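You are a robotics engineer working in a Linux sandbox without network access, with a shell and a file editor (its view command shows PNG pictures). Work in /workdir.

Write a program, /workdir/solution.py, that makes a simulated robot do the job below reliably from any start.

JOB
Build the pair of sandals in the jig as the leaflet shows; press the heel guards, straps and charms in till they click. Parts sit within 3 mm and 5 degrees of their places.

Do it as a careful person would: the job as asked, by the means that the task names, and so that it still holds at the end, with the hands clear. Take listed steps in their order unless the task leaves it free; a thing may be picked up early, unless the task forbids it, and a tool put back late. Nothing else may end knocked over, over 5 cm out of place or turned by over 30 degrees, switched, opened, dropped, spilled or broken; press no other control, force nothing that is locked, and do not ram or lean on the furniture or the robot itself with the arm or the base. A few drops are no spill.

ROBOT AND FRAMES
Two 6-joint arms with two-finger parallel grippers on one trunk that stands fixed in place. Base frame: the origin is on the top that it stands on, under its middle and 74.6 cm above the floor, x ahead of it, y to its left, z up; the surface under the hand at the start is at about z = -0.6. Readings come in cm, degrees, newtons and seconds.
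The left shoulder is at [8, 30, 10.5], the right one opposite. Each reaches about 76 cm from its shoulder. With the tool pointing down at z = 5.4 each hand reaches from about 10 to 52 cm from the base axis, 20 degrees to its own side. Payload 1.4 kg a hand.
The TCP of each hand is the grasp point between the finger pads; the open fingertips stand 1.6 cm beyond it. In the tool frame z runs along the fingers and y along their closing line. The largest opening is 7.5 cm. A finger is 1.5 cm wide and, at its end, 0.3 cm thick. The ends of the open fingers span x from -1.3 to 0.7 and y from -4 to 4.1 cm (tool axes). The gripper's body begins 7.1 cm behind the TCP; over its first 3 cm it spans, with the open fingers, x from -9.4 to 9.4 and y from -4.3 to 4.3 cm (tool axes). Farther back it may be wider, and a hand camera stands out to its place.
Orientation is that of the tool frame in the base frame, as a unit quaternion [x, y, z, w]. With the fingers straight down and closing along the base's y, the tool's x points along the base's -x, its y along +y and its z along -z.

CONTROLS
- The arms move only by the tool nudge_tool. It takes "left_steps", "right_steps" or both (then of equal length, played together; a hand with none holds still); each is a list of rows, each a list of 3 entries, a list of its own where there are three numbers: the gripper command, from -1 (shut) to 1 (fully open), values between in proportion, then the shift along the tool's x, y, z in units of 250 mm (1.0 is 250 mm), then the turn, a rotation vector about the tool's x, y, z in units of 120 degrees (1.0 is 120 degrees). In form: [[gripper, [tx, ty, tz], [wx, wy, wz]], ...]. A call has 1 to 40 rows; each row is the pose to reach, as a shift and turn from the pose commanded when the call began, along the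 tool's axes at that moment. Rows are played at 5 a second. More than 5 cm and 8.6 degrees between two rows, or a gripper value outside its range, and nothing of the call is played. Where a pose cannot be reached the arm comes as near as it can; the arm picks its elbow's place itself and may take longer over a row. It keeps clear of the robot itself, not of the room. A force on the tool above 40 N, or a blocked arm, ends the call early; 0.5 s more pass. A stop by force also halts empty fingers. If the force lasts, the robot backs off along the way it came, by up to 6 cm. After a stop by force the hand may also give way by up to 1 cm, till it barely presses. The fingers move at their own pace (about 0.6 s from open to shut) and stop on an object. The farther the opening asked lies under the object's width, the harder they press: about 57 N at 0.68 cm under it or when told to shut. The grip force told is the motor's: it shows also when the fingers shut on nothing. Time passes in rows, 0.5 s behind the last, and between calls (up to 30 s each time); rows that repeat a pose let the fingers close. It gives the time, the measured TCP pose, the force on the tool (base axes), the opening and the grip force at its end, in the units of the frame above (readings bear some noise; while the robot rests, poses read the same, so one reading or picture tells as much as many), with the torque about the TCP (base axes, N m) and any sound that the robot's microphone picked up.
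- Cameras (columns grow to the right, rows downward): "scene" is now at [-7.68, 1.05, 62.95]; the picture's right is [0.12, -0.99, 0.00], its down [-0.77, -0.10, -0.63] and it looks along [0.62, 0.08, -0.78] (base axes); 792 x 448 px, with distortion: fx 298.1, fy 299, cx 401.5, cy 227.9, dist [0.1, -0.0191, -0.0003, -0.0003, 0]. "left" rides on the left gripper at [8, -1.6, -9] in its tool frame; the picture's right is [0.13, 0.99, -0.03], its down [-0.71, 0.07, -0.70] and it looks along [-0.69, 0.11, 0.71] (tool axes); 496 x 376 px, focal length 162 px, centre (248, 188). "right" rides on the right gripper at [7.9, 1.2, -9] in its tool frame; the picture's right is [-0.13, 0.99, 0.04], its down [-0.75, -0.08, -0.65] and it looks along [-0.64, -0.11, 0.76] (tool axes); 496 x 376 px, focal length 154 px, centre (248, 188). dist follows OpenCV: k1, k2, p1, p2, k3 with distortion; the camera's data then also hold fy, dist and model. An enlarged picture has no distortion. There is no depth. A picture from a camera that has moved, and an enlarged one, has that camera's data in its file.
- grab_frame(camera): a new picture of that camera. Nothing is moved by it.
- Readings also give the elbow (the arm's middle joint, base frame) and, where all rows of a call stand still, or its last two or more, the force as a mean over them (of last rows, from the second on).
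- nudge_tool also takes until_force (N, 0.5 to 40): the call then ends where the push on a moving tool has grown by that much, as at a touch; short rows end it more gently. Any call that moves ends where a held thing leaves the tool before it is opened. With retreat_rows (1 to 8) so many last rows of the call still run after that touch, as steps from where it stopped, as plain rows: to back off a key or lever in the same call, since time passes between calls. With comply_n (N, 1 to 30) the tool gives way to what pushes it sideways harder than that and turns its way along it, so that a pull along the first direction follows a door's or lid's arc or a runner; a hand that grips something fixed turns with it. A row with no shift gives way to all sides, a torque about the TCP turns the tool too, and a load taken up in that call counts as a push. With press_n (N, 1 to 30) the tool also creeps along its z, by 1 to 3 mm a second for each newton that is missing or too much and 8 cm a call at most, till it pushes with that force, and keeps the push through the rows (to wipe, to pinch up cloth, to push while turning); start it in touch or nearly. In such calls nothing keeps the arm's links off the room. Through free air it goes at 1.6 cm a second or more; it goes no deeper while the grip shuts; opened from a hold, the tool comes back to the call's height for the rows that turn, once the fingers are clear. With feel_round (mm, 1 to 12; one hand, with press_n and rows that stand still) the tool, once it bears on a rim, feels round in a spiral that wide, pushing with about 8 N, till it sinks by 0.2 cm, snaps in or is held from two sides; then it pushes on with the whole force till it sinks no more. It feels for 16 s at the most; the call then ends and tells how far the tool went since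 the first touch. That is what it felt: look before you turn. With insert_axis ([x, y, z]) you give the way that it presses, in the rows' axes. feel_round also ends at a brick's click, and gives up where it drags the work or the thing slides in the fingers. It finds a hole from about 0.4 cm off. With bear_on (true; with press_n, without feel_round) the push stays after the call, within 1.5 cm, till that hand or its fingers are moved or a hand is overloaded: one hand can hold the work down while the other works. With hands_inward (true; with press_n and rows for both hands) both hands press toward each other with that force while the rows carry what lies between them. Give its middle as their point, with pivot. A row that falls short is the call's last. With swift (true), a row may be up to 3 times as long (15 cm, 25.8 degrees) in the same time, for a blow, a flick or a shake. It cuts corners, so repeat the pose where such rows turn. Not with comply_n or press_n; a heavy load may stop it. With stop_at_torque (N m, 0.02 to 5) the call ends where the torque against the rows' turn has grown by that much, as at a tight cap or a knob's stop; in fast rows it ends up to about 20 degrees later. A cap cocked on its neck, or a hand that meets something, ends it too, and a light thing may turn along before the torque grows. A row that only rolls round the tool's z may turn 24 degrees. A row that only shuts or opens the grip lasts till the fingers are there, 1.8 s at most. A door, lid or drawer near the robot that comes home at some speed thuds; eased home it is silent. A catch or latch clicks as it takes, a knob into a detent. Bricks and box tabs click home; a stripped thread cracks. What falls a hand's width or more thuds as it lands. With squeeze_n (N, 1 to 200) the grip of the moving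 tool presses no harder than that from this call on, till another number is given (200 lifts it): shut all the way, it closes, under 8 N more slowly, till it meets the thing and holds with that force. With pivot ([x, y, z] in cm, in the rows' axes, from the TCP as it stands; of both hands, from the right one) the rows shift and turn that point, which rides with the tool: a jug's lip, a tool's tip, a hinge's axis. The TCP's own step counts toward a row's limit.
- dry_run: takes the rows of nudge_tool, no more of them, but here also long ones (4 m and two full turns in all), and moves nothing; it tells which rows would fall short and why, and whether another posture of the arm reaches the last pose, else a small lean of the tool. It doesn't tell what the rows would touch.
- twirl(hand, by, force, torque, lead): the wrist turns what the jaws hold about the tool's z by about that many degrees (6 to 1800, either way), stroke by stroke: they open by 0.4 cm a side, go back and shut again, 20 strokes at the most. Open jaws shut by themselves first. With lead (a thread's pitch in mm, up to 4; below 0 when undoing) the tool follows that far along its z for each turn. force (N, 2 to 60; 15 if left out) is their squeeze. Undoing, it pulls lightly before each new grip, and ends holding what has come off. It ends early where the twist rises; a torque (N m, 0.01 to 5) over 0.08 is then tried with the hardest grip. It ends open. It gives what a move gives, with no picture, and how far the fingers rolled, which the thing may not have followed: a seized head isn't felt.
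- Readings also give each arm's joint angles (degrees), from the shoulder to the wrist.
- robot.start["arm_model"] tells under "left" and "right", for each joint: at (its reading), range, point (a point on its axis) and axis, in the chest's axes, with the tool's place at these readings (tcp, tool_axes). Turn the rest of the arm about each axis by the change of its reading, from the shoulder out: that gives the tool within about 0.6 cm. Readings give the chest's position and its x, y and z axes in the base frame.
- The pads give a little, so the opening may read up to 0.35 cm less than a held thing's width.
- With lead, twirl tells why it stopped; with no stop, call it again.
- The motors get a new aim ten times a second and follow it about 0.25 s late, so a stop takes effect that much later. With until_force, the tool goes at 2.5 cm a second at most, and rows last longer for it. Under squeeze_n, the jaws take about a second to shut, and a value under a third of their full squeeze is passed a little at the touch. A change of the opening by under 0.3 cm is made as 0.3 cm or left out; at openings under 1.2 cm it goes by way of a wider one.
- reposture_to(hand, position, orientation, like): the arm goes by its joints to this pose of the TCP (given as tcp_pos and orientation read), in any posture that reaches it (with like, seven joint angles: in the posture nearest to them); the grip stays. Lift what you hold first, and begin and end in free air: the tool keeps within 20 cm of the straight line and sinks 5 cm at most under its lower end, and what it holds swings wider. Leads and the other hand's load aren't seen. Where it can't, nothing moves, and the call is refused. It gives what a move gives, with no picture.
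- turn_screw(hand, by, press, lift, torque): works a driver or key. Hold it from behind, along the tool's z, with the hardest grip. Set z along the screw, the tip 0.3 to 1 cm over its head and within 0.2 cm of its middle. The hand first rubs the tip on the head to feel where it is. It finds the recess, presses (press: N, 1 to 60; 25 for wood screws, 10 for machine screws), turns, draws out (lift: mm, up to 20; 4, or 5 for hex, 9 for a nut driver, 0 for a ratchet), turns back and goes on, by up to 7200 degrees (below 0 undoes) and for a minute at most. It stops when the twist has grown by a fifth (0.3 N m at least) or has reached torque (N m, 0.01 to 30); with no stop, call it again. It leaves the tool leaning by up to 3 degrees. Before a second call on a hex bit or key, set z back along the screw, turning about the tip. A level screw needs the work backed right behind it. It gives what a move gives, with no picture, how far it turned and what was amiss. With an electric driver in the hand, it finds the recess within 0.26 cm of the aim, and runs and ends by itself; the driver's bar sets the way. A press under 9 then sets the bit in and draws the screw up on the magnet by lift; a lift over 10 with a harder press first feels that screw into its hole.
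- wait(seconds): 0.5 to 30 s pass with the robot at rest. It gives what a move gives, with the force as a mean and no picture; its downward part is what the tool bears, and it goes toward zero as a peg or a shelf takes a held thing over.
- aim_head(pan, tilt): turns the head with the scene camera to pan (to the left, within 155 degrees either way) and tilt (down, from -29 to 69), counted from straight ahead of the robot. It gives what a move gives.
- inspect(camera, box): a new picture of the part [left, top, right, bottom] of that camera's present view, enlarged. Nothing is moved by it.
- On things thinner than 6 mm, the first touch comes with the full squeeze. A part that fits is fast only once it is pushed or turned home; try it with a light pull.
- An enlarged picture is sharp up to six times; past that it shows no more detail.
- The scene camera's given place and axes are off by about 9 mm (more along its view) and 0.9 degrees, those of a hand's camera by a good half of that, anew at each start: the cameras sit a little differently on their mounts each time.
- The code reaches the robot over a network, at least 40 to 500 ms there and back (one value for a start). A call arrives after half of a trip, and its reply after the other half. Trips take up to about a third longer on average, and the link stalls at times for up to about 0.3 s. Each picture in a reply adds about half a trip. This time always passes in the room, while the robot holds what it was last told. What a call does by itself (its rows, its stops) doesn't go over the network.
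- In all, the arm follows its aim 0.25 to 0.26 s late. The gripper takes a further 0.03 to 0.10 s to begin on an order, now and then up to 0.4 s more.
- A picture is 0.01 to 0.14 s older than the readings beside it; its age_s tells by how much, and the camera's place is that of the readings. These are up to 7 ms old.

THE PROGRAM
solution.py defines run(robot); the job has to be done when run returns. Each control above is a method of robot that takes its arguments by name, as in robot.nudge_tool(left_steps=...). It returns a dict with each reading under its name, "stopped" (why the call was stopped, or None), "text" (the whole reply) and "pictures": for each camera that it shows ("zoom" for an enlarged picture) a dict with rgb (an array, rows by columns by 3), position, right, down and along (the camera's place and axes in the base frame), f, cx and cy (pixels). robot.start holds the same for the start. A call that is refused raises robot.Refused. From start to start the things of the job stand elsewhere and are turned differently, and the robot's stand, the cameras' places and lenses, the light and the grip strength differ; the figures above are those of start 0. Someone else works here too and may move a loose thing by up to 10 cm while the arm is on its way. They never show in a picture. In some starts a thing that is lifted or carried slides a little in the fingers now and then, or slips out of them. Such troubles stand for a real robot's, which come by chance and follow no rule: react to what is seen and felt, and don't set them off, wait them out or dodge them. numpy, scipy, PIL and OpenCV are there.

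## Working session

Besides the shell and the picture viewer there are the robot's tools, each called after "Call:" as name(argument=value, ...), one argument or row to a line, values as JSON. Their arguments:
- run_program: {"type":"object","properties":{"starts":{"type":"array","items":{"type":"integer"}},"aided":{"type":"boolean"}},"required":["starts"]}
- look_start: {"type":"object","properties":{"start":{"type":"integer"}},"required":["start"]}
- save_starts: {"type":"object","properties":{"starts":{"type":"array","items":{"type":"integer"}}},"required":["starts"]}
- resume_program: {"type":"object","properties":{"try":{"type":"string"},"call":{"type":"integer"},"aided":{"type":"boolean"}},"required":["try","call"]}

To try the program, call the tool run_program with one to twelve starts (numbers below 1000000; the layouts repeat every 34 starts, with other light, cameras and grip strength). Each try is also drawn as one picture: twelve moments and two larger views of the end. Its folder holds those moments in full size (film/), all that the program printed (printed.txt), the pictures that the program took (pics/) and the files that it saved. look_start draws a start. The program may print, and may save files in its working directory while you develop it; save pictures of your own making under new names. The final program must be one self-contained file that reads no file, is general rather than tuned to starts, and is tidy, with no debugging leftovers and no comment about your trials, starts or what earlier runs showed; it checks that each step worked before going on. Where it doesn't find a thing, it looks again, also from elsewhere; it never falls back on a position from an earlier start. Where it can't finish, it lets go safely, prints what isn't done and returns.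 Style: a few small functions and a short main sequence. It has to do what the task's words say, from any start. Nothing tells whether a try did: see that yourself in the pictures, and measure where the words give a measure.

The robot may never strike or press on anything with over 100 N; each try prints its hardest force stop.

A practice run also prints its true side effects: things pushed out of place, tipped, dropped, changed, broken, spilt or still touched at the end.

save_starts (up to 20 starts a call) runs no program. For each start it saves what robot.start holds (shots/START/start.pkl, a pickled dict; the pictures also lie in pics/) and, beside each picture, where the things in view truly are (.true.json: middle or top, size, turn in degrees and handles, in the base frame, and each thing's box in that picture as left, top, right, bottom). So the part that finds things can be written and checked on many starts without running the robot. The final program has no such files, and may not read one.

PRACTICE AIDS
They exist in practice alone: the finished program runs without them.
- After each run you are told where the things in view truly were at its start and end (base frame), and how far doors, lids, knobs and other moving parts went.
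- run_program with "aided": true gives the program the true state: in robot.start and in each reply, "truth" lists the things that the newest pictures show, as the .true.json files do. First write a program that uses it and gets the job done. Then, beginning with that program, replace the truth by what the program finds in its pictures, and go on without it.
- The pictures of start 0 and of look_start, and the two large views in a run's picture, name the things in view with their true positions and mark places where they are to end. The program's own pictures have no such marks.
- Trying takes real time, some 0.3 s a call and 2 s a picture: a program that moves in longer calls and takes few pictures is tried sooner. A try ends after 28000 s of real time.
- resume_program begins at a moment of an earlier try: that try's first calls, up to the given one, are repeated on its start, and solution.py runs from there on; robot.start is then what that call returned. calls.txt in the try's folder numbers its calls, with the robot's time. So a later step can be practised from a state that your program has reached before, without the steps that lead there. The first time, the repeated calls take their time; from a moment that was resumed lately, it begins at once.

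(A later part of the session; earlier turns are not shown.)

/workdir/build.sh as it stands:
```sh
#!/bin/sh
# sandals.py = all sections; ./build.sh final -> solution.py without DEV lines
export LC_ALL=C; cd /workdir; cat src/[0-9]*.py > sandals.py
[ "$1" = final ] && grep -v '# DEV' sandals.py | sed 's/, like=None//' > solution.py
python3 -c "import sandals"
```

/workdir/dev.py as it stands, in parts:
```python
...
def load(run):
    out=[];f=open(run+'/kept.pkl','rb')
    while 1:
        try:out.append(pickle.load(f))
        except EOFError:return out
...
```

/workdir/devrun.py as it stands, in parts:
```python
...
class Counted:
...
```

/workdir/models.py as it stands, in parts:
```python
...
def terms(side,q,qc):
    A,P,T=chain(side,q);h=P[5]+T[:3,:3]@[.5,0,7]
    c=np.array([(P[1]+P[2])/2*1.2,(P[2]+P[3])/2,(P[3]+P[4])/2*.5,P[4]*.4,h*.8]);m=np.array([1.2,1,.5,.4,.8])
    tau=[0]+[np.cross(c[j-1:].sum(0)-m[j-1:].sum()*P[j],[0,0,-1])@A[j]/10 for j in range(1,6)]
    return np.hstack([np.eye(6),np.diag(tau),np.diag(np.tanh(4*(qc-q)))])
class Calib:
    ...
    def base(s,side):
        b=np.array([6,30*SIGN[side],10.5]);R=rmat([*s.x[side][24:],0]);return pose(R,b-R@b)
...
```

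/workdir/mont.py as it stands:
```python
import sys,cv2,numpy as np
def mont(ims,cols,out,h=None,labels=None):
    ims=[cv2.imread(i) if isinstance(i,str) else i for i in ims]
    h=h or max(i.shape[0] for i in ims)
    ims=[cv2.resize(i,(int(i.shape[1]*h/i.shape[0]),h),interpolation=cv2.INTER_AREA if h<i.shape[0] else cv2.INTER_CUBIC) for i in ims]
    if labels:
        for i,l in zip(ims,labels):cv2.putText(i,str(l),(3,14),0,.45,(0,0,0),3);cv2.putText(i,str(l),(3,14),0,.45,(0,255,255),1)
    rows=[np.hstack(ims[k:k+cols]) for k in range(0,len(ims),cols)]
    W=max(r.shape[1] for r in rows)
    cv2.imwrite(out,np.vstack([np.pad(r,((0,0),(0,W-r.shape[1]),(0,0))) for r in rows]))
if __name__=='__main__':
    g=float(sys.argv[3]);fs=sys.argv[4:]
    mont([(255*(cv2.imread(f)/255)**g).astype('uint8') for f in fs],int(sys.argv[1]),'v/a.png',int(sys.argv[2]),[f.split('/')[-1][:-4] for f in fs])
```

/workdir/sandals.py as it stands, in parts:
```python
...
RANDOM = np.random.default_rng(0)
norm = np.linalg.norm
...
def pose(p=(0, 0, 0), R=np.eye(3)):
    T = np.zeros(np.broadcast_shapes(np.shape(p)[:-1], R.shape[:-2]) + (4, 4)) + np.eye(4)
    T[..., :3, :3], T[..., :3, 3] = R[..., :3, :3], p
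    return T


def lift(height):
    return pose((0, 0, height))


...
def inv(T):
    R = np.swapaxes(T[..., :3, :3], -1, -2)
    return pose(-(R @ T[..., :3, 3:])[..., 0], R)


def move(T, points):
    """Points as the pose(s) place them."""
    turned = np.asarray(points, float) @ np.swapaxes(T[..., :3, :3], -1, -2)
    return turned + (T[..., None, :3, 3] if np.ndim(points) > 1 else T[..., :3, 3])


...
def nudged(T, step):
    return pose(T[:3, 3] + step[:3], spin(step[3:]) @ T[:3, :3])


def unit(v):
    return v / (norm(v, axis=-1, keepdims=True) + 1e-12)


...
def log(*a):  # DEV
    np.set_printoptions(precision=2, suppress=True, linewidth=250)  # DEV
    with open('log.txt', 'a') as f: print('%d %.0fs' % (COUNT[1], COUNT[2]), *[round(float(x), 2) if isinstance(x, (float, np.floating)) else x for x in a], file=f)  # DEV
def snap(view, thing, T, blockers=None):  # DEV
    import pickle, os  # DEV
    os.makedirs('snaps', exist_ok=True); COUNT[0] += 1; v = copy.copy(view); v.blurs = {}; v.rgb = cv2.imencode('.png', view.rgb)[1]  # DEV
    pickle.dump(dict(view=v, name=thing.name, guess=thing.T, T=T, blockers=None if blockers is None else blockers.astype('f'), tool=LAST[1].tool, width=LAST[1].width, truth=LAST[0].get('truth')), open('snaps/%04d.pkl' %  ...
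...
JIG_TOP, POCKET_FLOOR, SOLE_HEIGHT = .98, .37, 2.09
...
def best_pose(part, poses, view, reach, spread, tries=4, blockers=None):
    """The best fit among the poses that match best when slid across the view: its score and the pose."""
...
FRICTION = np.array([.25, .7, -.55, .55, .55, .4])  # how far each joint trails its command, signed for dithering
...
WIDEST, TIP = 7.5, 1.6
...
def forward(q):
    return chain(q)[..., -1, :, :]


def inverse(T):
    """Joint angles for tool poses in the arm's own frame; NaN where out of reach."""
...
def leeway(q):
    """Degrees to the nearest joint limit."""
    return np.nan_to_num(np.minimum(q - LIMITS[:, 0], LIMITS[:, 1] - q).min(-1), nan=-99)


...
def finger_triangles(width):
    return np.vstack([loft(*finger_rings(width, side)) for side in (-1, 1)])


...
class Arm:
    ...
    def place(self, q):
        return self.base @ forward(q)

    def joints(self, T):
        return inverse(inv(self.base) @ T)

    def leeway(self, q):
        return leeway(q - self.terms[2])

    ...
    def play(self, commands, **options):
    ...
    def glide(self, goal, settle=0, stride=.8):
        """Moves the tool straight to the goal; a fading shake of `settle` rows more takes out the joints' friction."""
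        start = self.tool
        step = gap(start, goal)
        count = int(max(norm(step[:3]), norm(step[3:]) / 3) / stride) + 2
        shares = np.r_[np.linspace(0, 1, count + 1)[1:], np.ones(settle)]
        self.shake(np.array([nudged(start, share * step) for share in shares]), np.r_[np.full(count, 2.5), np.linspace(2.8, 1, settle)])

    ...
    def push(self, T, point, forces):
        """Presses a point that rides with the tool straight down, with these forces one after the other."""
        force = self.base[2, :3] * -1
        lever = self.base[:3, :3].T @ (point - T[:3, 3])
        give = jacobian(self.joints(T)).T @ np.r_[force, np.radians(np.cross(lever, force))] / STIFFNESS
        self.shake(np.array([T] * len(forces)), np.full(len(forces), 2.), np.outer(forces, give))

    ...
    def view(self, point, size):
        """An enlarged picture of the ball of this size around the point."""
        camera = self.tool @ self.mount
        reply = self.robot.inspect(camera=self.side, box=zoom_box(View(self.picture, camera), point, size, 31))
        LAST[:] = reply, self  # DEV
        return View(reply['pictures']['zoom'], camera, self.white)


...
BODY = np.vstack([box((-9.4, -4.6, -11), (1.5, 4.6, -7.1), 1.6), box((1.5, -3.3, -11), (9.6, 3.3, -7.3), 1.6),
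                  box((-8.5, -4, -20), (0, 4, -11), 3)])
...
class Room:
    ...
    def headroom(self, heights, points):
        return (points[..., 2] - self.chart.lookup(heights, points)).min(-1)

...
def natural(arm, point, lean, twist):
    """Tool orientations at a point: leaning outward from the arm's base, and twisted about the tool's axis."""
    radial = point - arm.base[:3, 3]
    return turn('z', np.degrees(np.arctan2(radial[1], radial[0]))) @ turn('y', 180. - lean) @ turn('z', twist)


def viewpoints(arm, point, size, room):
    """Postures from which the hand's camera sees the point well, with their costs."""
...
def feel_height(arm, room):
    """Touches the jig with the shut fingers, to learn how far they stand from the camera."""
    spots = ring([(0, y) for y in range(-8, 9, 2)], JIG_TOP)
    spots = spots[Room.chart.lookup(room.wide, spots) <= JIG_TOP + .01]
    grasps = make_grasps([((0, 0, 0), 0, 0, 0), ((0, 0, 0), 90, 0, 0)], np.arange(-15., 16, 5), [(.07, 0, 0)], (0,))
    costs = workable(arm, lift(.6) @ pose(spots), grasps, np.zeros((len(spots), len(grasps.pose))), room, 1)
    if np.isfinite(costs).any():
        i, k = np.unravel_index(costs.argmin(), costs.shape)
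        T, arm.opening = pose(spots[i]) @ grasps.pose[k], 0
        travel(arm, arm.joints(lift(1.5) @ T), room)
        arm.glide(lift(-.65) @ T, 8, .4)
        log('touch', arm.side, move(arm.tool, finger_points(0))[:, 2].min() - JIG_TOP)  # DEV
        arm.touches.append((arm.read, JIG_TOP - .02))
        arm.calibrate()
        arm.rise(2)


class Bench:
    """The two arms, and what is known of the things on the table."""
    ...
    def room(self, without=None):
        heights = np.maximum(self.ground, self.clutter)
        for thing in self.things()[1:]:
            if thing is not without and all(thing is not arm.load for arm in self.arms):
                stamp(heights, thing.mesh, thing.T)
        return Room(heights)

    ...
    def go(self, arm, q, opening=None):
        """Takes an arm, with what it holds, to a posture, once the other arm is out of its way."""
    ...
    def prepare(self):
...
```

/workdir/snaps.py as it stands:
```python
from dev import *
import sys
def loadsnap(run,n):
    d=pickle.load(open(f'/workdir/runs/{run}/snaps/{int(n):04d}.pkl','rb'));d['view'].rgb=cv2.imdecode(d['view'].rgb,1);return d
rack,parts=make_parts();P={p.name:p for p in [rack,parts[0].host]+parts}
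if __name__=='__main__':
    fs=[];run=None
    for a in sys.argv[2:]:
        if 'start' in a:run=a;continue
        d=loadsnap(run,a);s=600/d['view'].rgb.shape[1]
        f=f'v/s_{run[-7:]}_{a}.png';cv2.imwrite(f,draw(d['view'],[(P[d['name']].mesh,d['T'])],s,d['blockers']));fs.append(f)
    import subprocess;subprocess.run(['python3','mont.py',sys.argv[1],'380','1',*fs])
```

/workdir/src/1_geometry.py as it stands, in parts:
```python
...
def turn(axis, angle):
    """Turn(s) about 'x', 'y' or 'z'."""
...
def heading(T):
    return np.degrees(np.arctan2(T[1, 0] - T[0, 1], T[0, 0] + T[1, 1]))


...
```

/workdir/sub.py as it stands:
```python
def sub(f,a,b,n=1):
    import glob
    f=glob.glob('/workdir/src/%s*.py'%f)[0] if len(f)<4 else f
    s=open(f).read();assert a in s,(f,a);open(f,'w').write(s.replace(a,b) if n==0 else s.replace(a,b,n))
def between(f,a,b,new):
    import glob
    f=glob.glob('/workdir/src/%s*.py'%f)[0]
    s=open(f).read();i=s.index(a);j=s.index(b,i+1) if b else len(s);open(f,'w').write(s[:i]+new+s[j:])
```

View /workdir/v/a.png

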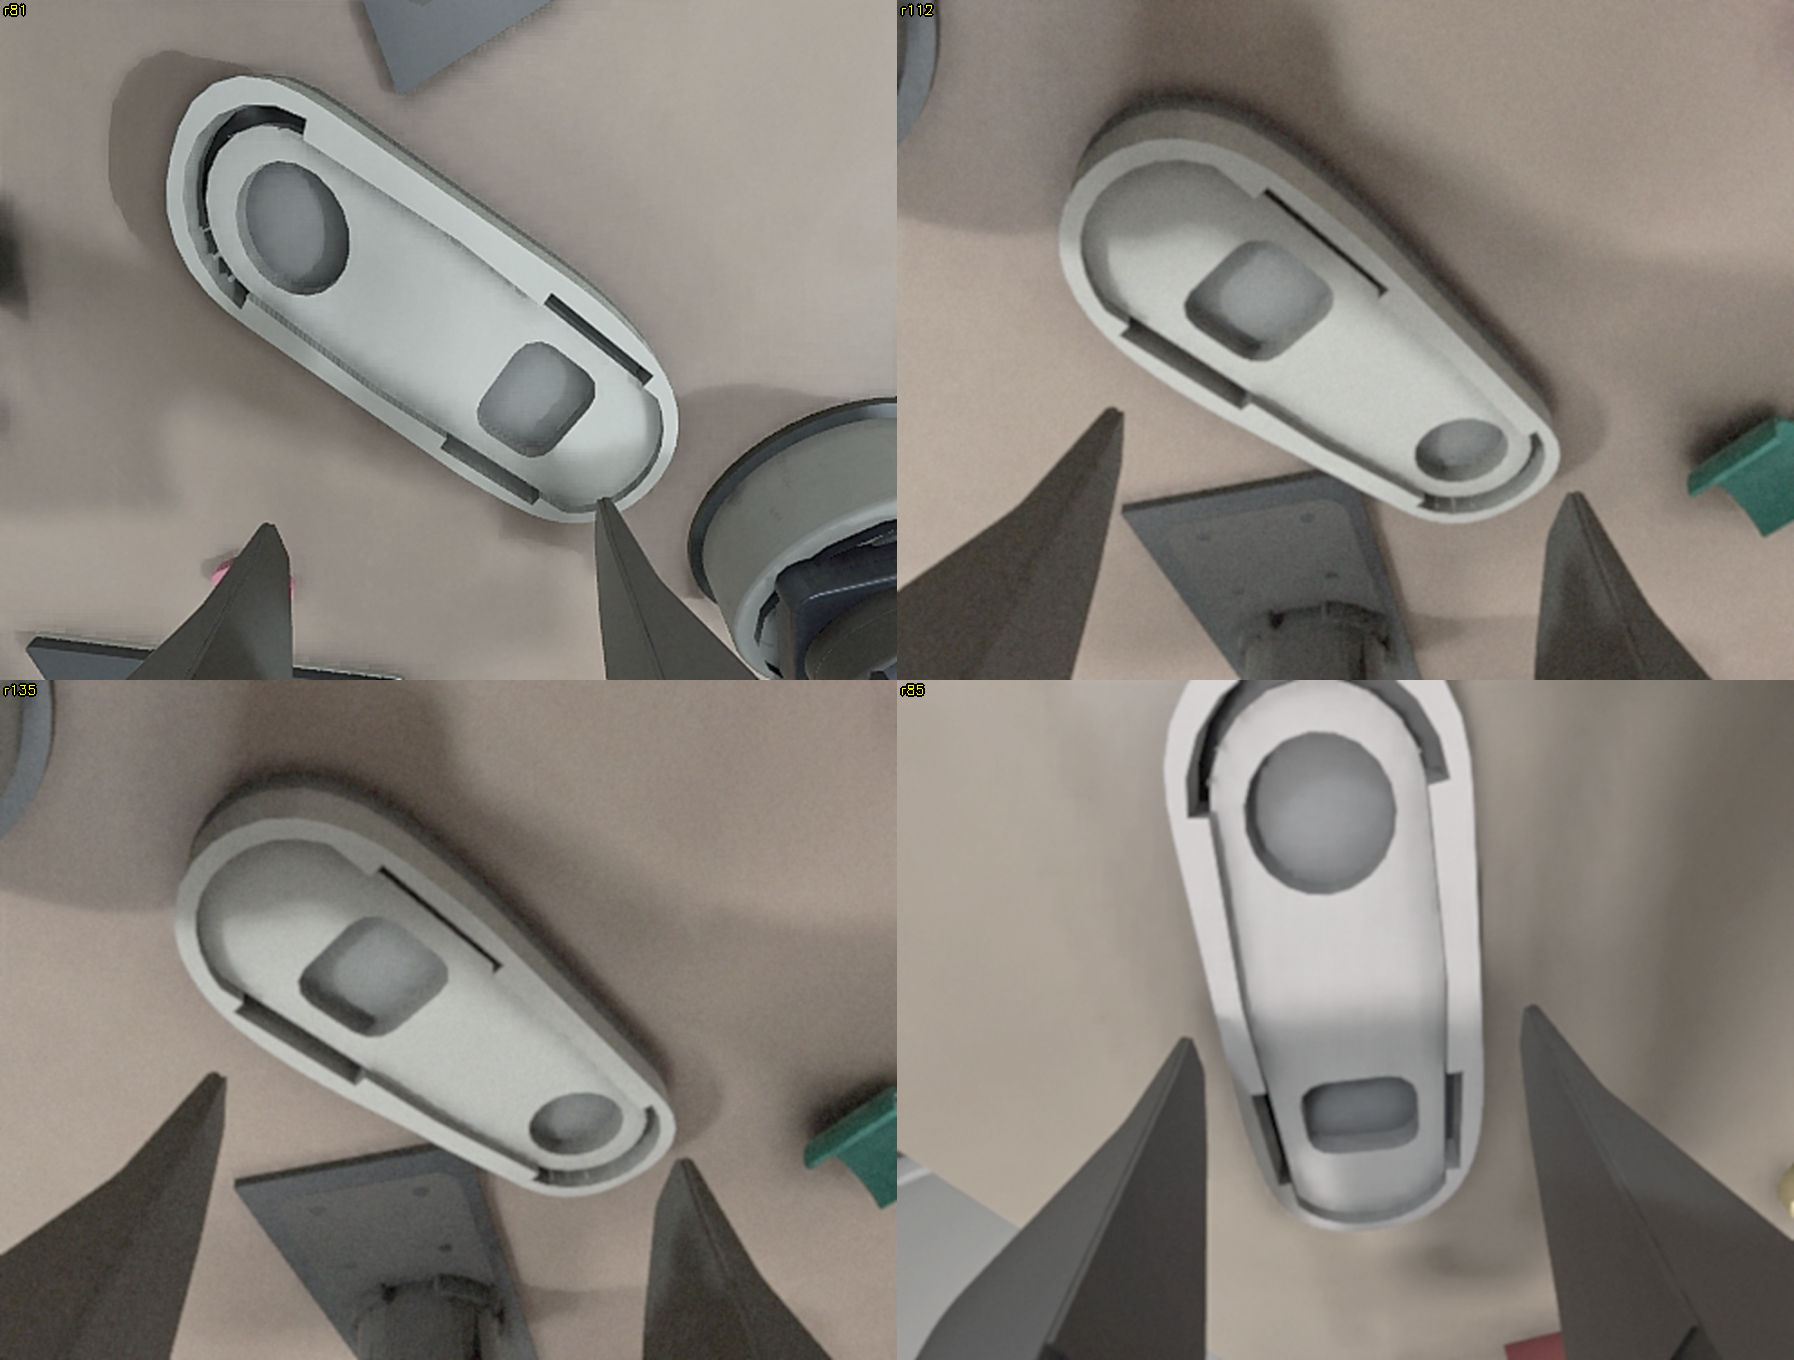

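```bash
cd /workdir; python3 - <<'E'
from sub import *
sub('7_',"        arm.glide(lift(-.65) @ T, 8, .4)\n","        arm.glide(lift(-.3) @ T, 2, .4)\n        arm.push(lift(-.3) @ T, spots[i], np.array([1, 2, 3, 3, 3, 3]))\n")
sub('7_',"- JIG_TOP)  # DEV","- JIG_TOP, arm.width, arm.reply[arm.side + '_contact_force'], spots[i], arm.terms[:3].ravel())  # DEV")
E
./build.sh; cat > solution.py <<'E'
import sys,pickle
sys.path.insert(0,'/workdir')
import devrun
from sandals import *
def run(robot):
    robot=devrun.Counted(robot);b=Bench(robot);b.prepare();room=b.room();D=[]
    for a in b.arms:
        for p in [b.rack]+b.parts:
            if p.T is None or p.kind in('charm','cushion','guard') or norm(p.middle-a.base[:3,3])>norm(p.middle-a.other.base[:3,3])+6:continue
            seen=[]
            for k in range(5):
                try:
                    q,c=viewpoints(a,p.middle,p.mesh.size,room)
                    if not len(q):break
                    d=unit((a.place(q)@a.mount)[:,:3,3]-p.middle);i=np.argmin(c*.5+sum(8*np.exp(4*(d@e-1)) for e in seen));seen.append(d[i])
                    b.go(a,q[i],WIDEST);v=a.view(p.middle,p.mesh.size+2);snap(v,p,p.T,move(a.tool,finger_triangles(a.width)))
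                except Trouble as e:log(p.name,e)
        alt=lambda s:s*(-1)**np.arange(len(s));L=np.linspace
        S=[alt(L(2.8,1,10)),alt(L(3,1,16)),alt(L(4,1,10)),alt(L(4,1.3,16)),alt(L(3.5,1.2,24)),alt(np.r_[[4]*6,3,1]),L(2.2,.8,16)*np.array([1,1,-1,-1]*4)]
        for k in range(6):
            p=np.array([RANDOM.uniform(-8,8),RANDOM.uniform(-8,8),10]);T=pose(p,natural(a,p,RANDOM.choice([0,10,25]),RANDOM.uniform(-60,60)));q=a.joints(T)
            if a.leeway(q)<6 or room.headroom(room.wide,move(T,BODY))<3:continue
            b.go(a,q)
            for n,s in enumerate(S):
                g=inverse(inv(a.base)@nudged(T,RANDOM.normal(0,(.3,.3,.5,.5,.5,.5))))
                if leeway(g)<3:continue
                a.play(np.vstack([g,g+np.outer(s,FRICTION),g]));D.append((a.side,n,g,a.read))
    pickle.dump(D,open('data.pkl','wb'))
E
```

```text
(no output)
```

Call:
run_program(
  starts=[0,3,7,12],
)

```text
start 0: the program ran to its end; ended at 598 s after 256 calls; force stops 0; side effects: none; picture: runs/024_start0/film.png
truly, at the start (base frame, cm): left-foot sandal sole middle [42.6, -45.7, 0.5], turned -108.0 degrees; round heel cushion middle [41.9, 19.6, -0.2], turned 24.0 degrees; square toe cushion middle [21.4, 4.5, -0.2], turned 162.0 degrees; left-foot footbed middle [20.2, 20.3, -0.1], turned 94.0 degrees; right-foot sandal sole middle [35.5, 40.5, 0.5], turned -61.0 degrees; round heel cushion middle [38.9, -17.7, -0.2], turned -42.0 degrees; square toe cushion middle [46.6, -20.1, -0.2], turned 146.0 degrees; right-foot footbed middle [58.6, -26.1, -0.1], turned 175.0 degrees; orange heel guard middle [33.8, -26.8, 0.5], turned 134.0 degrees; orange sandal strap middle [33.3, 15.5, 1.7], turned 85.0 degrees; yellow star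 charm middle [21.1, -10.3, 0.1], turned -25.0 degrees; blue ball charm middle [38.1, -14.3, 0.5], turned 117.0 degrees; white cloud charm middle [45.8, 10.0, 0.0], turned 38.0 degrees; teal heel guard middle [15.2, -7.8, 0.5], turned -8.0 degrees; teal sandal strap middle [17.3, -31.9, 1.7], turned -153.0 degrees; purple flower charm middle [60.1, -26.5, 1.0], turned 105.0 degrees
truly, at the end (base frame, cm): left-foot sandal sole middle [42.6, -45.7, 0.5], turned -108.0 degrees; round heel cushion middle [41.9, 19.6, -0.2], turned 24.0 degrees; square toe cushion middle [21.4, 4.5, -0.2], turned 162.0 degrees; left-foot footbed middle [20.2, 20.3, -0.1], turned 94.0 degrees; right-foot sandal sole middle [35.5, 40.5, 0.5], turned -61.0 degrees; round heel cushion middle [38.9, -17.7, -0.2], turned -42.0 degrees; square toe cushion middle [46.6, -20.1, -0.2], turned 146.0 degrees; right-foot footbed middle [58.6, -26.1, -0.1], turned 175.0 degrees; orange heel guard middle [33.8, -26.8, 0.5], turned 134.0 degrees; orange sandal strap middle [33.3, 15.5, 1.7], turned 85.0 degrees; yellow star charm middle [21.1, -10.3, 0.1], turned -25.0 degrees; blue ball charm middle [38.1, -14.3, 0.5], turned 117.0 degrees; white cloud charm middle [45.8, 10.0, 0.0], turned 38.0 degrees; teal heel guard middle [15.2, -7.8, 0.5], turned -8.0 degrees; teal sandal strap middle [17.3, -31.9, 1.7], turned -153.0 degrees; purple flower charm middle [60.1, -26.5, 1.0], turned 105.0 degrees

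start 3: the program ran to its end; ended at 595 s after 250 calls; force stops 0; side effects: none; picture: runs/024_start3/film.png
truly, at the start (base frame, cm): left-foot sandal sole middle [11.1, -13.1, 0.6], turned 33.0 degrees; round heel cushion middle [33.1, 40.7, 0.0], turned 57.0 degrees; square toe cushion middle [20.6, 32.1, 0.0], turned -78.0 degrees; left-foot footbed middle [39.4, -24.5, 0.0], turned 135.0 degrees; right-foot sandal sole middle [51.9, 46.7, 0.6], turned 104.0 degrees; round heel cushion middle [29.9, -18.4, 0.0], turned 37.0 degrees; square toe cushion middle [24.9, -6.4, 0.0], turned -178.0 degrees; right-foot footbed middle [47.4, 33.3, 0.0], turned -130.0 degrees; orange heel guard middle [22.3, 23.9, 0.7], turned 96.0 degrees; orange sandal strap middle [14.5, 13.1, 1.9], turned 38.0 degrees; yellow star charm middle [31.3, 1.5, 0.7], turned 135.0 degrees; blue ball charm middle [36.3, 24.5, 0.3], turned 8.0 degrees; white cloud charm middle [60.9, 27.9, 0.1], turned -163.0 degrees; teal heel guard middle [24.6, -22.2, 0.7], turned 132.0 degrees; teal sandal strap middle [44.4, 23.2, 1.9], turned 25.0 degrees; purple flower charm middle [43.8, 6.0, 0.7], turned 177.0 degrees
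truly, at the end (base frame, cm): left-foot sandal sole middle [11.1, -13.1, 0.6], turned 33.0 degrees; round heel cushion middle [33.1, 40.7, 0.0], turned 57.0 degrees; square toe cushion middle [20.6, 32.1, 0.0], turned -78.0 degrees; left-foot footbed middle [39.4, -24.5, 0.0], turned 135.0 degrees; right-foot sandal sole middle [51.9, 46.7, 0.6], turned 104.0 degrees; round heel cushion middle [29.9, -18.4, 0.0], turned 37.0 degrees; square toe cushion middle [24.9, -6.4, 0.0], turned -178.0 degrees; right-foot footbed middle [47.4, 33.3, 0.0], turned -130.0 degrees; orange heel guard middle [22.3, 23.9, 0.7], turned 96.0 degrees; orange sandal strap middle [14.5, 13.1, 1.9], turned 38.0 degrees; yellow star charm middle [37.7, 1.0, 0.7], turned 138.0 degrees; blue ball charm middle [36.3, 24.5, 0.3], turned 8.0 degrees; white cloud charm middle [60.9, 27.9, 0.1], turned -163.0 degrees; teal heel guard middle [24.6, -22.2, 0.7], turned 132.0 degrees; teal sandal strap middle [44.4, 23.2, 1.9], turned 25.0 degrees; purple flower charm middle [43.8, 6.0, 0.7], turned 177.0 degrees

start 7: the program ran to its end; ended at 588 s after 241 calls; force stops 0; side effects: none; picture: runs/024_start7/film.png
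truly, at the start (base frame, cm): left-foot sandal sole middle [29.0, 44.7, 0.3], turned 100.0 degrees; round heel cushion middle [23.6, -0.7, -0.4], turned 90.0 degrees; square toe cushion middle [17.6, 22.0, -0.4], turned -73.0 degrees; left-foot footbed middle [20.5, 35.2, -0.3], turned -113.0 degrees; right-foot sandal sole middle [38.3, -39.3, 0.3], turned 128.0 degrees; round heel cushion middle [21.3, -27.7, -0.4], turned 146.0 degrees; square toe cushion middle [25.6, -15.0, -0.4], turned -42.0 degrees; right-foot footbed middle [38.4, -20.1, -0.3], turned -78.0 degrees; orange heel guard middle [14.5, -5.2, 0.3], turned -178.0 degrees; orange sandal strap middle [32.0, 24.3, 1.6], turned 178.0 degrees; yellow star charm middle [18.6, 17.5, 0.0], turned -152.0 degrees; blue ball charm middle [24.0, 20.9, 0.0], turned 92.0 degrees; white cloud charm middle [42.0, -18.4, 0.7], turned -133.0 degrees; teal heel guard middle [19.0, 10.6, 0.3], turned -50.0 degrees; teal sandal strap middle [52.1, -23.1, 1.6], turned -21.0 degrees; purple flower charm middle [46.2, -11.2, 0.0], turned -169.0 degrees
truly, at the end (base frame, cm): left-foot sandal sole middle [36.3, 47.7, 0.3], turned 99.0 degrees; round heel cushion middle [23.6, -0.7, -0.4], turned 90.0 degrees; square toe cushion middle [17.6, 22.0, -0.4], turned -73.0 degrees; left-foot footbed middle [20.5, 35.2, -0.3], turned -113.0 degrees; right-foot sandal sole middle [38.3, -39.3, 0.3], turned 128.0 degrees; square toe cushion middle [25.6, -15.0, -0.4], turned -42.0 degrees; right-foot footbed middle [38.4, -20.1, -0.3], turned -78.0 degrees; orange heel guard middle [14.5, -5.2, 0.3], turned -178.0 degrees; orange sandal strap middle [32.0, 24.3, 1.6], turned 178.0 degrees; yellow star charm middle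 [18.6, 17.5, 0.0], turned -152.0 degrees; blue ball charm middle [24.0, 20.9, 0.0], turned 92.0 degrees; teal heel guard middle [19.0, 10.6, 0.3], turned -50.0 degrees; teal sandal strap middle [52.1, -23.1, 1.6], turned -21.0 degrees; purple flower charm middle [46.2, -11.2, 0.0], turned -169.0 degrees; red heart charm middle [42.7, 23.7, 0.0], turned 30.0 degrees; green diamond charm middle [34.5, 37.4, 0.0], turned 119.0 degrees

start 12: the program ran to its end; ended at 604 s after 249 calls; force stops 0; side effects: none; picture: runs/024_start12/film.png
truly, at the start (base frame, cm): left-foot sandal sole middle [28.8, -40.9, 0.7], turned -141.0 degrees; round heel cushion middle [28.5, 23.0, 0.0], turned -136.0 degrees; square toe cushion middle [22.0, 52.5, 0.0], turned -118.0 degrees; left-foot footbed middle [30.5, 31.7, 0.1], turned -83.0 degrees; right-foot sandal sole middle [35.9, 39.8, 0.7], turned -90.0 degrees; round heel cushion middle [60.8, 0.7, 0.0], turned -154.0 degrees; square toe cushion middle [13.6, 1.4, 0.0], turned -151.0 degrees; right-foot footbed middle [27.6, -22.8, 0.1], turned -46.0 degrees; orange heel guard middle [60.8, 8.1, 0.7], turned 174.0 degrees; orange sandal strap middle [42.8, 20.2, 1.9], turned 66.0 degrees; yellow star charm middle [20.6, -2.9, 0.3], turned -5.0 degrees; blue ball charm middle [35.5, -0.9, 0.7], turned -11.0 degrees; white cloud charm middle [31.7, -20.7, 1.1], turned 102.0 degrees; teal heel guard middle [57.0, -22.4, 0.7], turned -76.0 degrees; teal sandal strap middle [51.7, -14.8, 1.9], turned -125.0 degrees; purple flower charm middle [37.2, 14.6, 0.3], turned 87.0 degrees
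truly, at the end (base frame, cm): left-foot sandal sole middle [28.8, -40.9, 0.7], turned -141.0 degrees; round heel cushion middle [28.5, 23.0, 0.0], turned -136.0 degrees; square toe cushion middle [22.0, 52.5, 0.0], turned -118.0 degrees; left-foot footbed middle [30.5, 31.7, 0.1], turned -83.0 degrees; right-foot sandal sole middle [35.9, 39.8, 0.7], turned -90.0 degrees; round heel cushion middle [60.8, 0.7, 0.0], turned -154.0 degrees; square toe cushion middle [13.6, 1.4, 0.0], turned -151.0 degrees; right-foot footbed middle [27.6, -22.8, 0.1], turned -46.0 degrees; orange heel guard middle [60.8, 8.1, 0.7], turned 174.0 degrees; orange sandal strap middle [42.8, 20.2, 1.9], turned 66.0 degrees; yellow star charm middle [20.6, -2.9, 0.3], turned -5.0 degrees; blue ball charm middle [35.5, -0.9, 0.7], turned -11.0 degrees; white cloud charm middle [31.7, -20.7, 1.1], turned 102.0 degrees; teal heel guard middle [57.0, -22.4, 0.7], turned -76.0 degrees; teal sandal strap middle [51.7, -14.8, 1.9], turned -125.0 degrees; purple flower charm middle [37.2, 14.6, 0.3], turned 87.0 degrees
```

```bash
cd /workdir; grep -h "touch\|calibrated" runs/024*/log.txt | cut -c1-230; cat > t26.py <<'E'
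from dev import *
D=[(s,*d) for s in(0,3,7,12) for d in pickle.load(open(f'runs/024_start{s}/data.pkl','rb'))]
key=lambda d:d[:2]
B={k:np.mean([d[4]-d[3] for d in D if key(d)==k],0) for k in set(map(key,D))}
for k in sorted(B):print(k,B[k])
for n in range(7):
    X=[d for d in D if d[2]==n];J=np.array([d[4]-d[3]-B[key(d)] for d in X]);E=np.array([move(forward(d[4]-B[key(d)]),(0,0,TIP))-move(forward(d[3]),(0,0,TIP)) for d in X])
    print(n,len(X),'mean',J.mean(0),'sd',J.std(0),'mm',10*np.sqrt((E**2).mean(0)),'%.2f'%(10*np.sqrt((E**2).sum(1).mean())))
E
python3 t26.py
```

```text
49 68s calibrated left [0.95 0.59 1.06 1.41 1.45 0.8 ] [167.5 159.5 154. ]
52 76s touch left -0.44 0.0 [-2.2, 2.5, 1.5] [ 0.   -8.    0.98] [ 0.4  -1.62 -0.69  1.35  0.43  1.98  0.24  0.3  -0.48 -0.43 -0.64 -0.62  0.    0.46 -0.15 -0.62  2.02  1.49]
78 133s calibrated right [0.68 0.89 1.5  1.1  1.49 0.65] [131.25 129.25 128.5 ]
81 143s touch right 0.02 0.0 [2.6, 1.5, 4.6] [ 0.   -8.    0.98] [ 0.22  0.13 -0.16  1.34 -0.07  1.68 -0.4  -0.06  0.67 -0.47 -0.01  0.08  0.    0.52 -0.83  0.04  1.07 -1.38]
45 76s calibrated left [0.57 0.57 0.48 0.69 1.86 0.44] [203.25 207.25 205.25]
48 83s touch left -0.07 0.0 [0.0, 1.1, 3.4] [ 0.   -8.    0.98] [ 0.89 -0.61 -0.46  1.29  0.18  0.62  0.25  0.22  0.38 -0.01  0.16  0.09  0.    0.55 -0.12 -0.79  0.38  0.8 ]
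72 136s calibrated right [0.47 0.71 1.06 0.6  0.84 0.43] [151. 155. 158.]
75 146s touch right -0.08 0.0 [-0.3, -2.3, 2.7] [ 0.   -8.    0.98] [ 1.08  0.29 -0.5   1.09 -0.35  0.4  -0.23 -0.05  0.15 -0.35 -0.4  -0.22  0.    0.36 -0.09 -0.18 -1.   -0.04]
50 72s calibrated left [1.05 0.86 1.45 1.11 0.68 1.01] [131.5 134.5 128.5]
53 81s touch left -0.04 0.0 [-0.6, -0.2, 4.7] [ 0.   -8.    0.98] [-0.13 -1.31 -0.4   0.46  0.59  1.36  0.15  0.35 -0.23  0.07 -0.06 -0.21  0.    0.07 -0.68  1.76  1.13 -1.29]
76 127s calibrated right [0.76 1.35 0.85 0.99 1.17 0.7 ] [100.5  107.5  105.25]
79 135s touch right -0.03 0.0 [-4.0, -4.3, 3.4] [ 0.   -8.    0.98] [ 0.07 -0.98 -0.19  1.29  0.36  0.09 -0.17 -0.06  0.54 -0.45 -0.34 -0.23 -0.    0.49  0.3  -0.38 -2.66  0.02]
49 72s calibrated left [0.83 0.74 1.33 0.95 1.67 0.78] [169.5 167.5 166. ]
52 83s touch left 0.17 0.0 [-0.8, 1.3, 4.7] [ 0.   -8.    0.98] [ 2.17  0.24  0.34  1.    0.07  1.35 -0.02 -0.32 -1.4  -0.17  0.42  0.45  0.   -0.26 -2.11 -2.12 -1.    0.45]
77 136s calibrated right [0.76 0.82 0.65 0.83 0.8  0.57] [115.25 106.5  102.  ]
80 144s touch right 0.02 0.0 [1.2, 2.1, 3.9] [ 0.   -8.    0.98] [ 2.36  1.11  0.2   0.41 -0.62  1.25  0.02 -0.04  0.04  0.06  0.14  0.1   0.   -0.5   0.37 -4.07 -1.47 -0.16]
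(0, 'left') [ 0.07  0.1   0.35 -0.16  0.05 -0.01]
(0, 'right') [ 0.01  0.12  0.14  0.02  0.01 -0.04]
(3, 'left') [-0.08  0.03  0.4  -0.22 -0.07 -0.03]
(3, 'right') [-0.02  0.05  0.15 -0.03  0.03 -0.1 ]
(7, 'left') [-0.04  0.14  0.15 -0.1   0.01 -0.05]
(7, 'right') [ 0.    0.31 -0.01  0.02  0.01 -0.02]
(12, 'left') [-0.02  0.19  0.04 -0.02 -0.01 -0.05]
(12, 'right') [ 0.07 -0.    0.3  -0.02  0.03 -0.  ]
0 35 mean [-0.02  0.04 -0.06  0.03 -0.05 -0.04] sd [0.09 0.18 0.4  0.25 0.08 0.11] mm [0.75 0.64 1.1 ] 1.48
1 35 mean [-0.   -0.02  0.    0.01 -0.01 -0.04] sd [0.08 0.15 0.26 0.18 0.09 0.13] mm [0.76 0.66 1.11] 1.50
2 36 mean [-0.01 -0.02 -0.04  0.03 -0.03 -0.02] sd [0.09 0.24 0.42 0.24 0.1  0.12] mm [0.61 0.88 1.04] 1.49
3 36 mean [-0.03 -0.02  0.11 -0.09 -0.02 -0.05] sd [0.08 0.19 0.26 0.17 0.1  0.1 ] mm [0.6  0.8  1.83] 2.09
4 35 mean [ 0.02 -0.02 -0.06  0.    0.    0.03] sd [0.12 0.15 0.24 0.21 0.11 0.1 ] mm [0.87 0.72 0.99] 1.50
5 35 mean [ 0.06  0.08  0.06 -0.02  0.16  0.11] sd [0.12 0.29 0.37 0.22 0.09 0.11] mm [1.01 0.89 1.38] 1.93
6 35 mean [-0.   -0.04 -0.02  0.04 -0.04  0.01] sd [0.07 0.12 0.29 0.21 0.12 0.11] mm [0.55 0.56 1.21] 1.44
```

```bash
cd /workdir; cat > t27.py <<'E'
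from snaps import *
import os
items={}
for run in sorted(glob.glob('runs/024_start*')):
    for f in sorted(glob.glob(run+'/snaps/*.pkl')):
        d=loadsnap(run[5:],f[-8:-4]);p=P[d['name']];v=d['view'];T=d['T'].copy()
        T=pose(T[:3,3])@turn('z',heading(T));T[2,3]-=move(T,p.mesh.hull)[:,2].min()
        s,T=best_pose(p,T@turn('z',[-4,-2,0,2,4]),v,1.5,(1,1,.15,.5,.5,15),4,d['blockers'])
        print(run[-7:],d['name'],'%.2f'%s,end='; ')
        if s>.5:
            v.blurs={}
            if d['name'].startswith('left'):
                M=np.diag([-1,1,1,1.]);v.rgb=np.ascontiguousarray(v.rgb[:,::-1]);v.centre=np.array([v.size[0]-1-v.centre[0],v.centre[1]]);v.T=M@v.T@M;T=M@T@M
            items.setdefault(p.kind,[]).append([v,T])
pickle.dump(items,open('big.pkl','wb'));print({k:len(v) for k,v in items.items()})
E
python3 t27.py | fold -w 250 | tail -22
```

```text
_start0 rack 0.64; _start0 rack 0.56; _start0 rack 0.67; _start0 rack 0.63; _start0 rack 0.65; _start0 right sole 0.82; _start0 right sole 0.58; _start0 right sole 0.67; _start0 right sole 0.90; _start0 right sole 0.46; _start0 left footbed 0.87; _st
art0 left footbed 0.84; _start0 left footbed 0.86; _start0 left footbed 0.81; _start0 left footbed 0.85; _start0 orange strap 0.92; _start0 orange strap 0.98; _start0 orange strap 0.85; _start0 orange strap 0.89; _start0 orange strap 0.78; _start0 ra
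ck 0.67; _start0 rack 0.52; _start0 rack 0.52; _start0 rack 0.68; _start0 rack 0.62; _start0 left sole 0.89; _start0 left sole 0.63; _start0 left sole 0.87; _start0 left sole 0.61; _start0 left sole 0.83; _start0 right footbed 0.73; _start0 right foo
tbed 0.73; _start0 right footbed 0.72; _start0 right footbed 0.78; _start0 right footbed 0.76; _start0 teal strap 0.92; _start0 teal strap 0.90; _start0 teal strap 0.91; start12 rack 0.75; start12 rack 0.54; start12 rack 0.62; start12 rack 0.65; star
t12 rack 0.62; start12 right sole 0.87; start12 right sole 0.83; start12 right sole 0.95; start12 right sole 0.76; start12 right sole 0.70; start12 left footbed 0.85; start12 left footbed 0.81; start12 left footbed 0.92; start12 left footbed 0.91; st
art12 left footbed 0.82; start12 orange strap 1.01; start12 orange strap 1.04; start12 orange strap 0.87; start12 orange strap 0.93; start12 orange strap 0.95; start12 rack 0.58; start12 rack 0.62; start12 rack 0.55; start12 rack 0.50; start12 rack 0
.60; start12 left sole 0.92; start12 left sole 0.87; start12 left sole 0.78; start12 left sole 0.77; start12 left sole 0.79; start12 right footbed 0.86; start12 right footbed 0.80; start12 right footbed 0.73; start12 right footbed 0.74; start12 right
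 footbed 0.85; start12 teal strap 0.95; start12 teal strap 0.75; start12 teal strap 0.89; start12 teal strap 0.88; start12 teal strap 0.86; _start3 rack 0.67; _start3 rack 0.76; _start3 rack 0.75; _start3 rack 0.68; _start3 rack 0.56; _start3 right s
ole 0.79; _start3 right sole 0.59; _start3 right sole 0.89; _start3 right sole 0.82; _start3 right sole 0.51; _start3 right footbed 0.82; _start3 right footbed 0.77; _start3 right footbed 0.79; _start3 right footbed 0.72; _start3 right footbed 0.90; 
_start3 orange strap 0.86; _start3 orange strap 0.84; _start3 orange strap 0.88; _start3 orange strap 0.94; _start3 orange strap 0.86; _start3 teal strap 0.97; _start3 teal strap 0.76; _start3 teal strap 0.89; _start3 teal strap 0.94; _start3 teal st
rap 0.88; _start3 rack 0.65; _start3 rack 0.75; _start3 rack 0.66; _start3 rack 0.79; _start3 rack 0.74; _start3 left sole 0.89; _start3 left sole 0.79; _start3 left sole 0.80; _start3 left sole 0.73; _start3 left sole 0.87; _start3 left footbed 0.86
; _start3 left footbed 0.81; _start3 left footbed 0.92; _start3 left footbed 0.66; _start3 left footbed 0.89; _start7 rack 0.69; _start7 rack 0.74; _start7 rack 0.74; _start7 rack 0.83; _start7 rack 0.67; _start7 left sole 0.85; _start7 left sole 0.1
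3; _start7 left sole -0.01; _start7 left sole -0.07; _start7 left sole 0.03; _start7 left footbed 0.71; _start7 left footbed 0.74; _start7 left footbed 0.75; _start7 left footbed 0.76; _start7 orange strap 0.93; _start7 orange strap 0.79; _start7 ora
nge strap 0.92; _start7 orange strap 0.95; _start7 orange strap 0.83; _start7 right sole 0.83; _start7 right sole 0.70; _start7 right sole 0.81; _start7 right sole 0.84; _start7 right sole 0.65; _start7 right footbed 0.84; _start7 right footbed 0.64;
 _start7 right footbed 0.78; _start7 right footbed 0.88; _start7 right footbed 0.59; _start7 teal strap 0.84; _start7 teal strap 0.95; _start7 teal strap 0.67; _start7 teal strap 0.93; _start7 teal strap 0.80; {'rack': 35, 'sole': 35, 'footbed': 39, 
'strap': 38}
```

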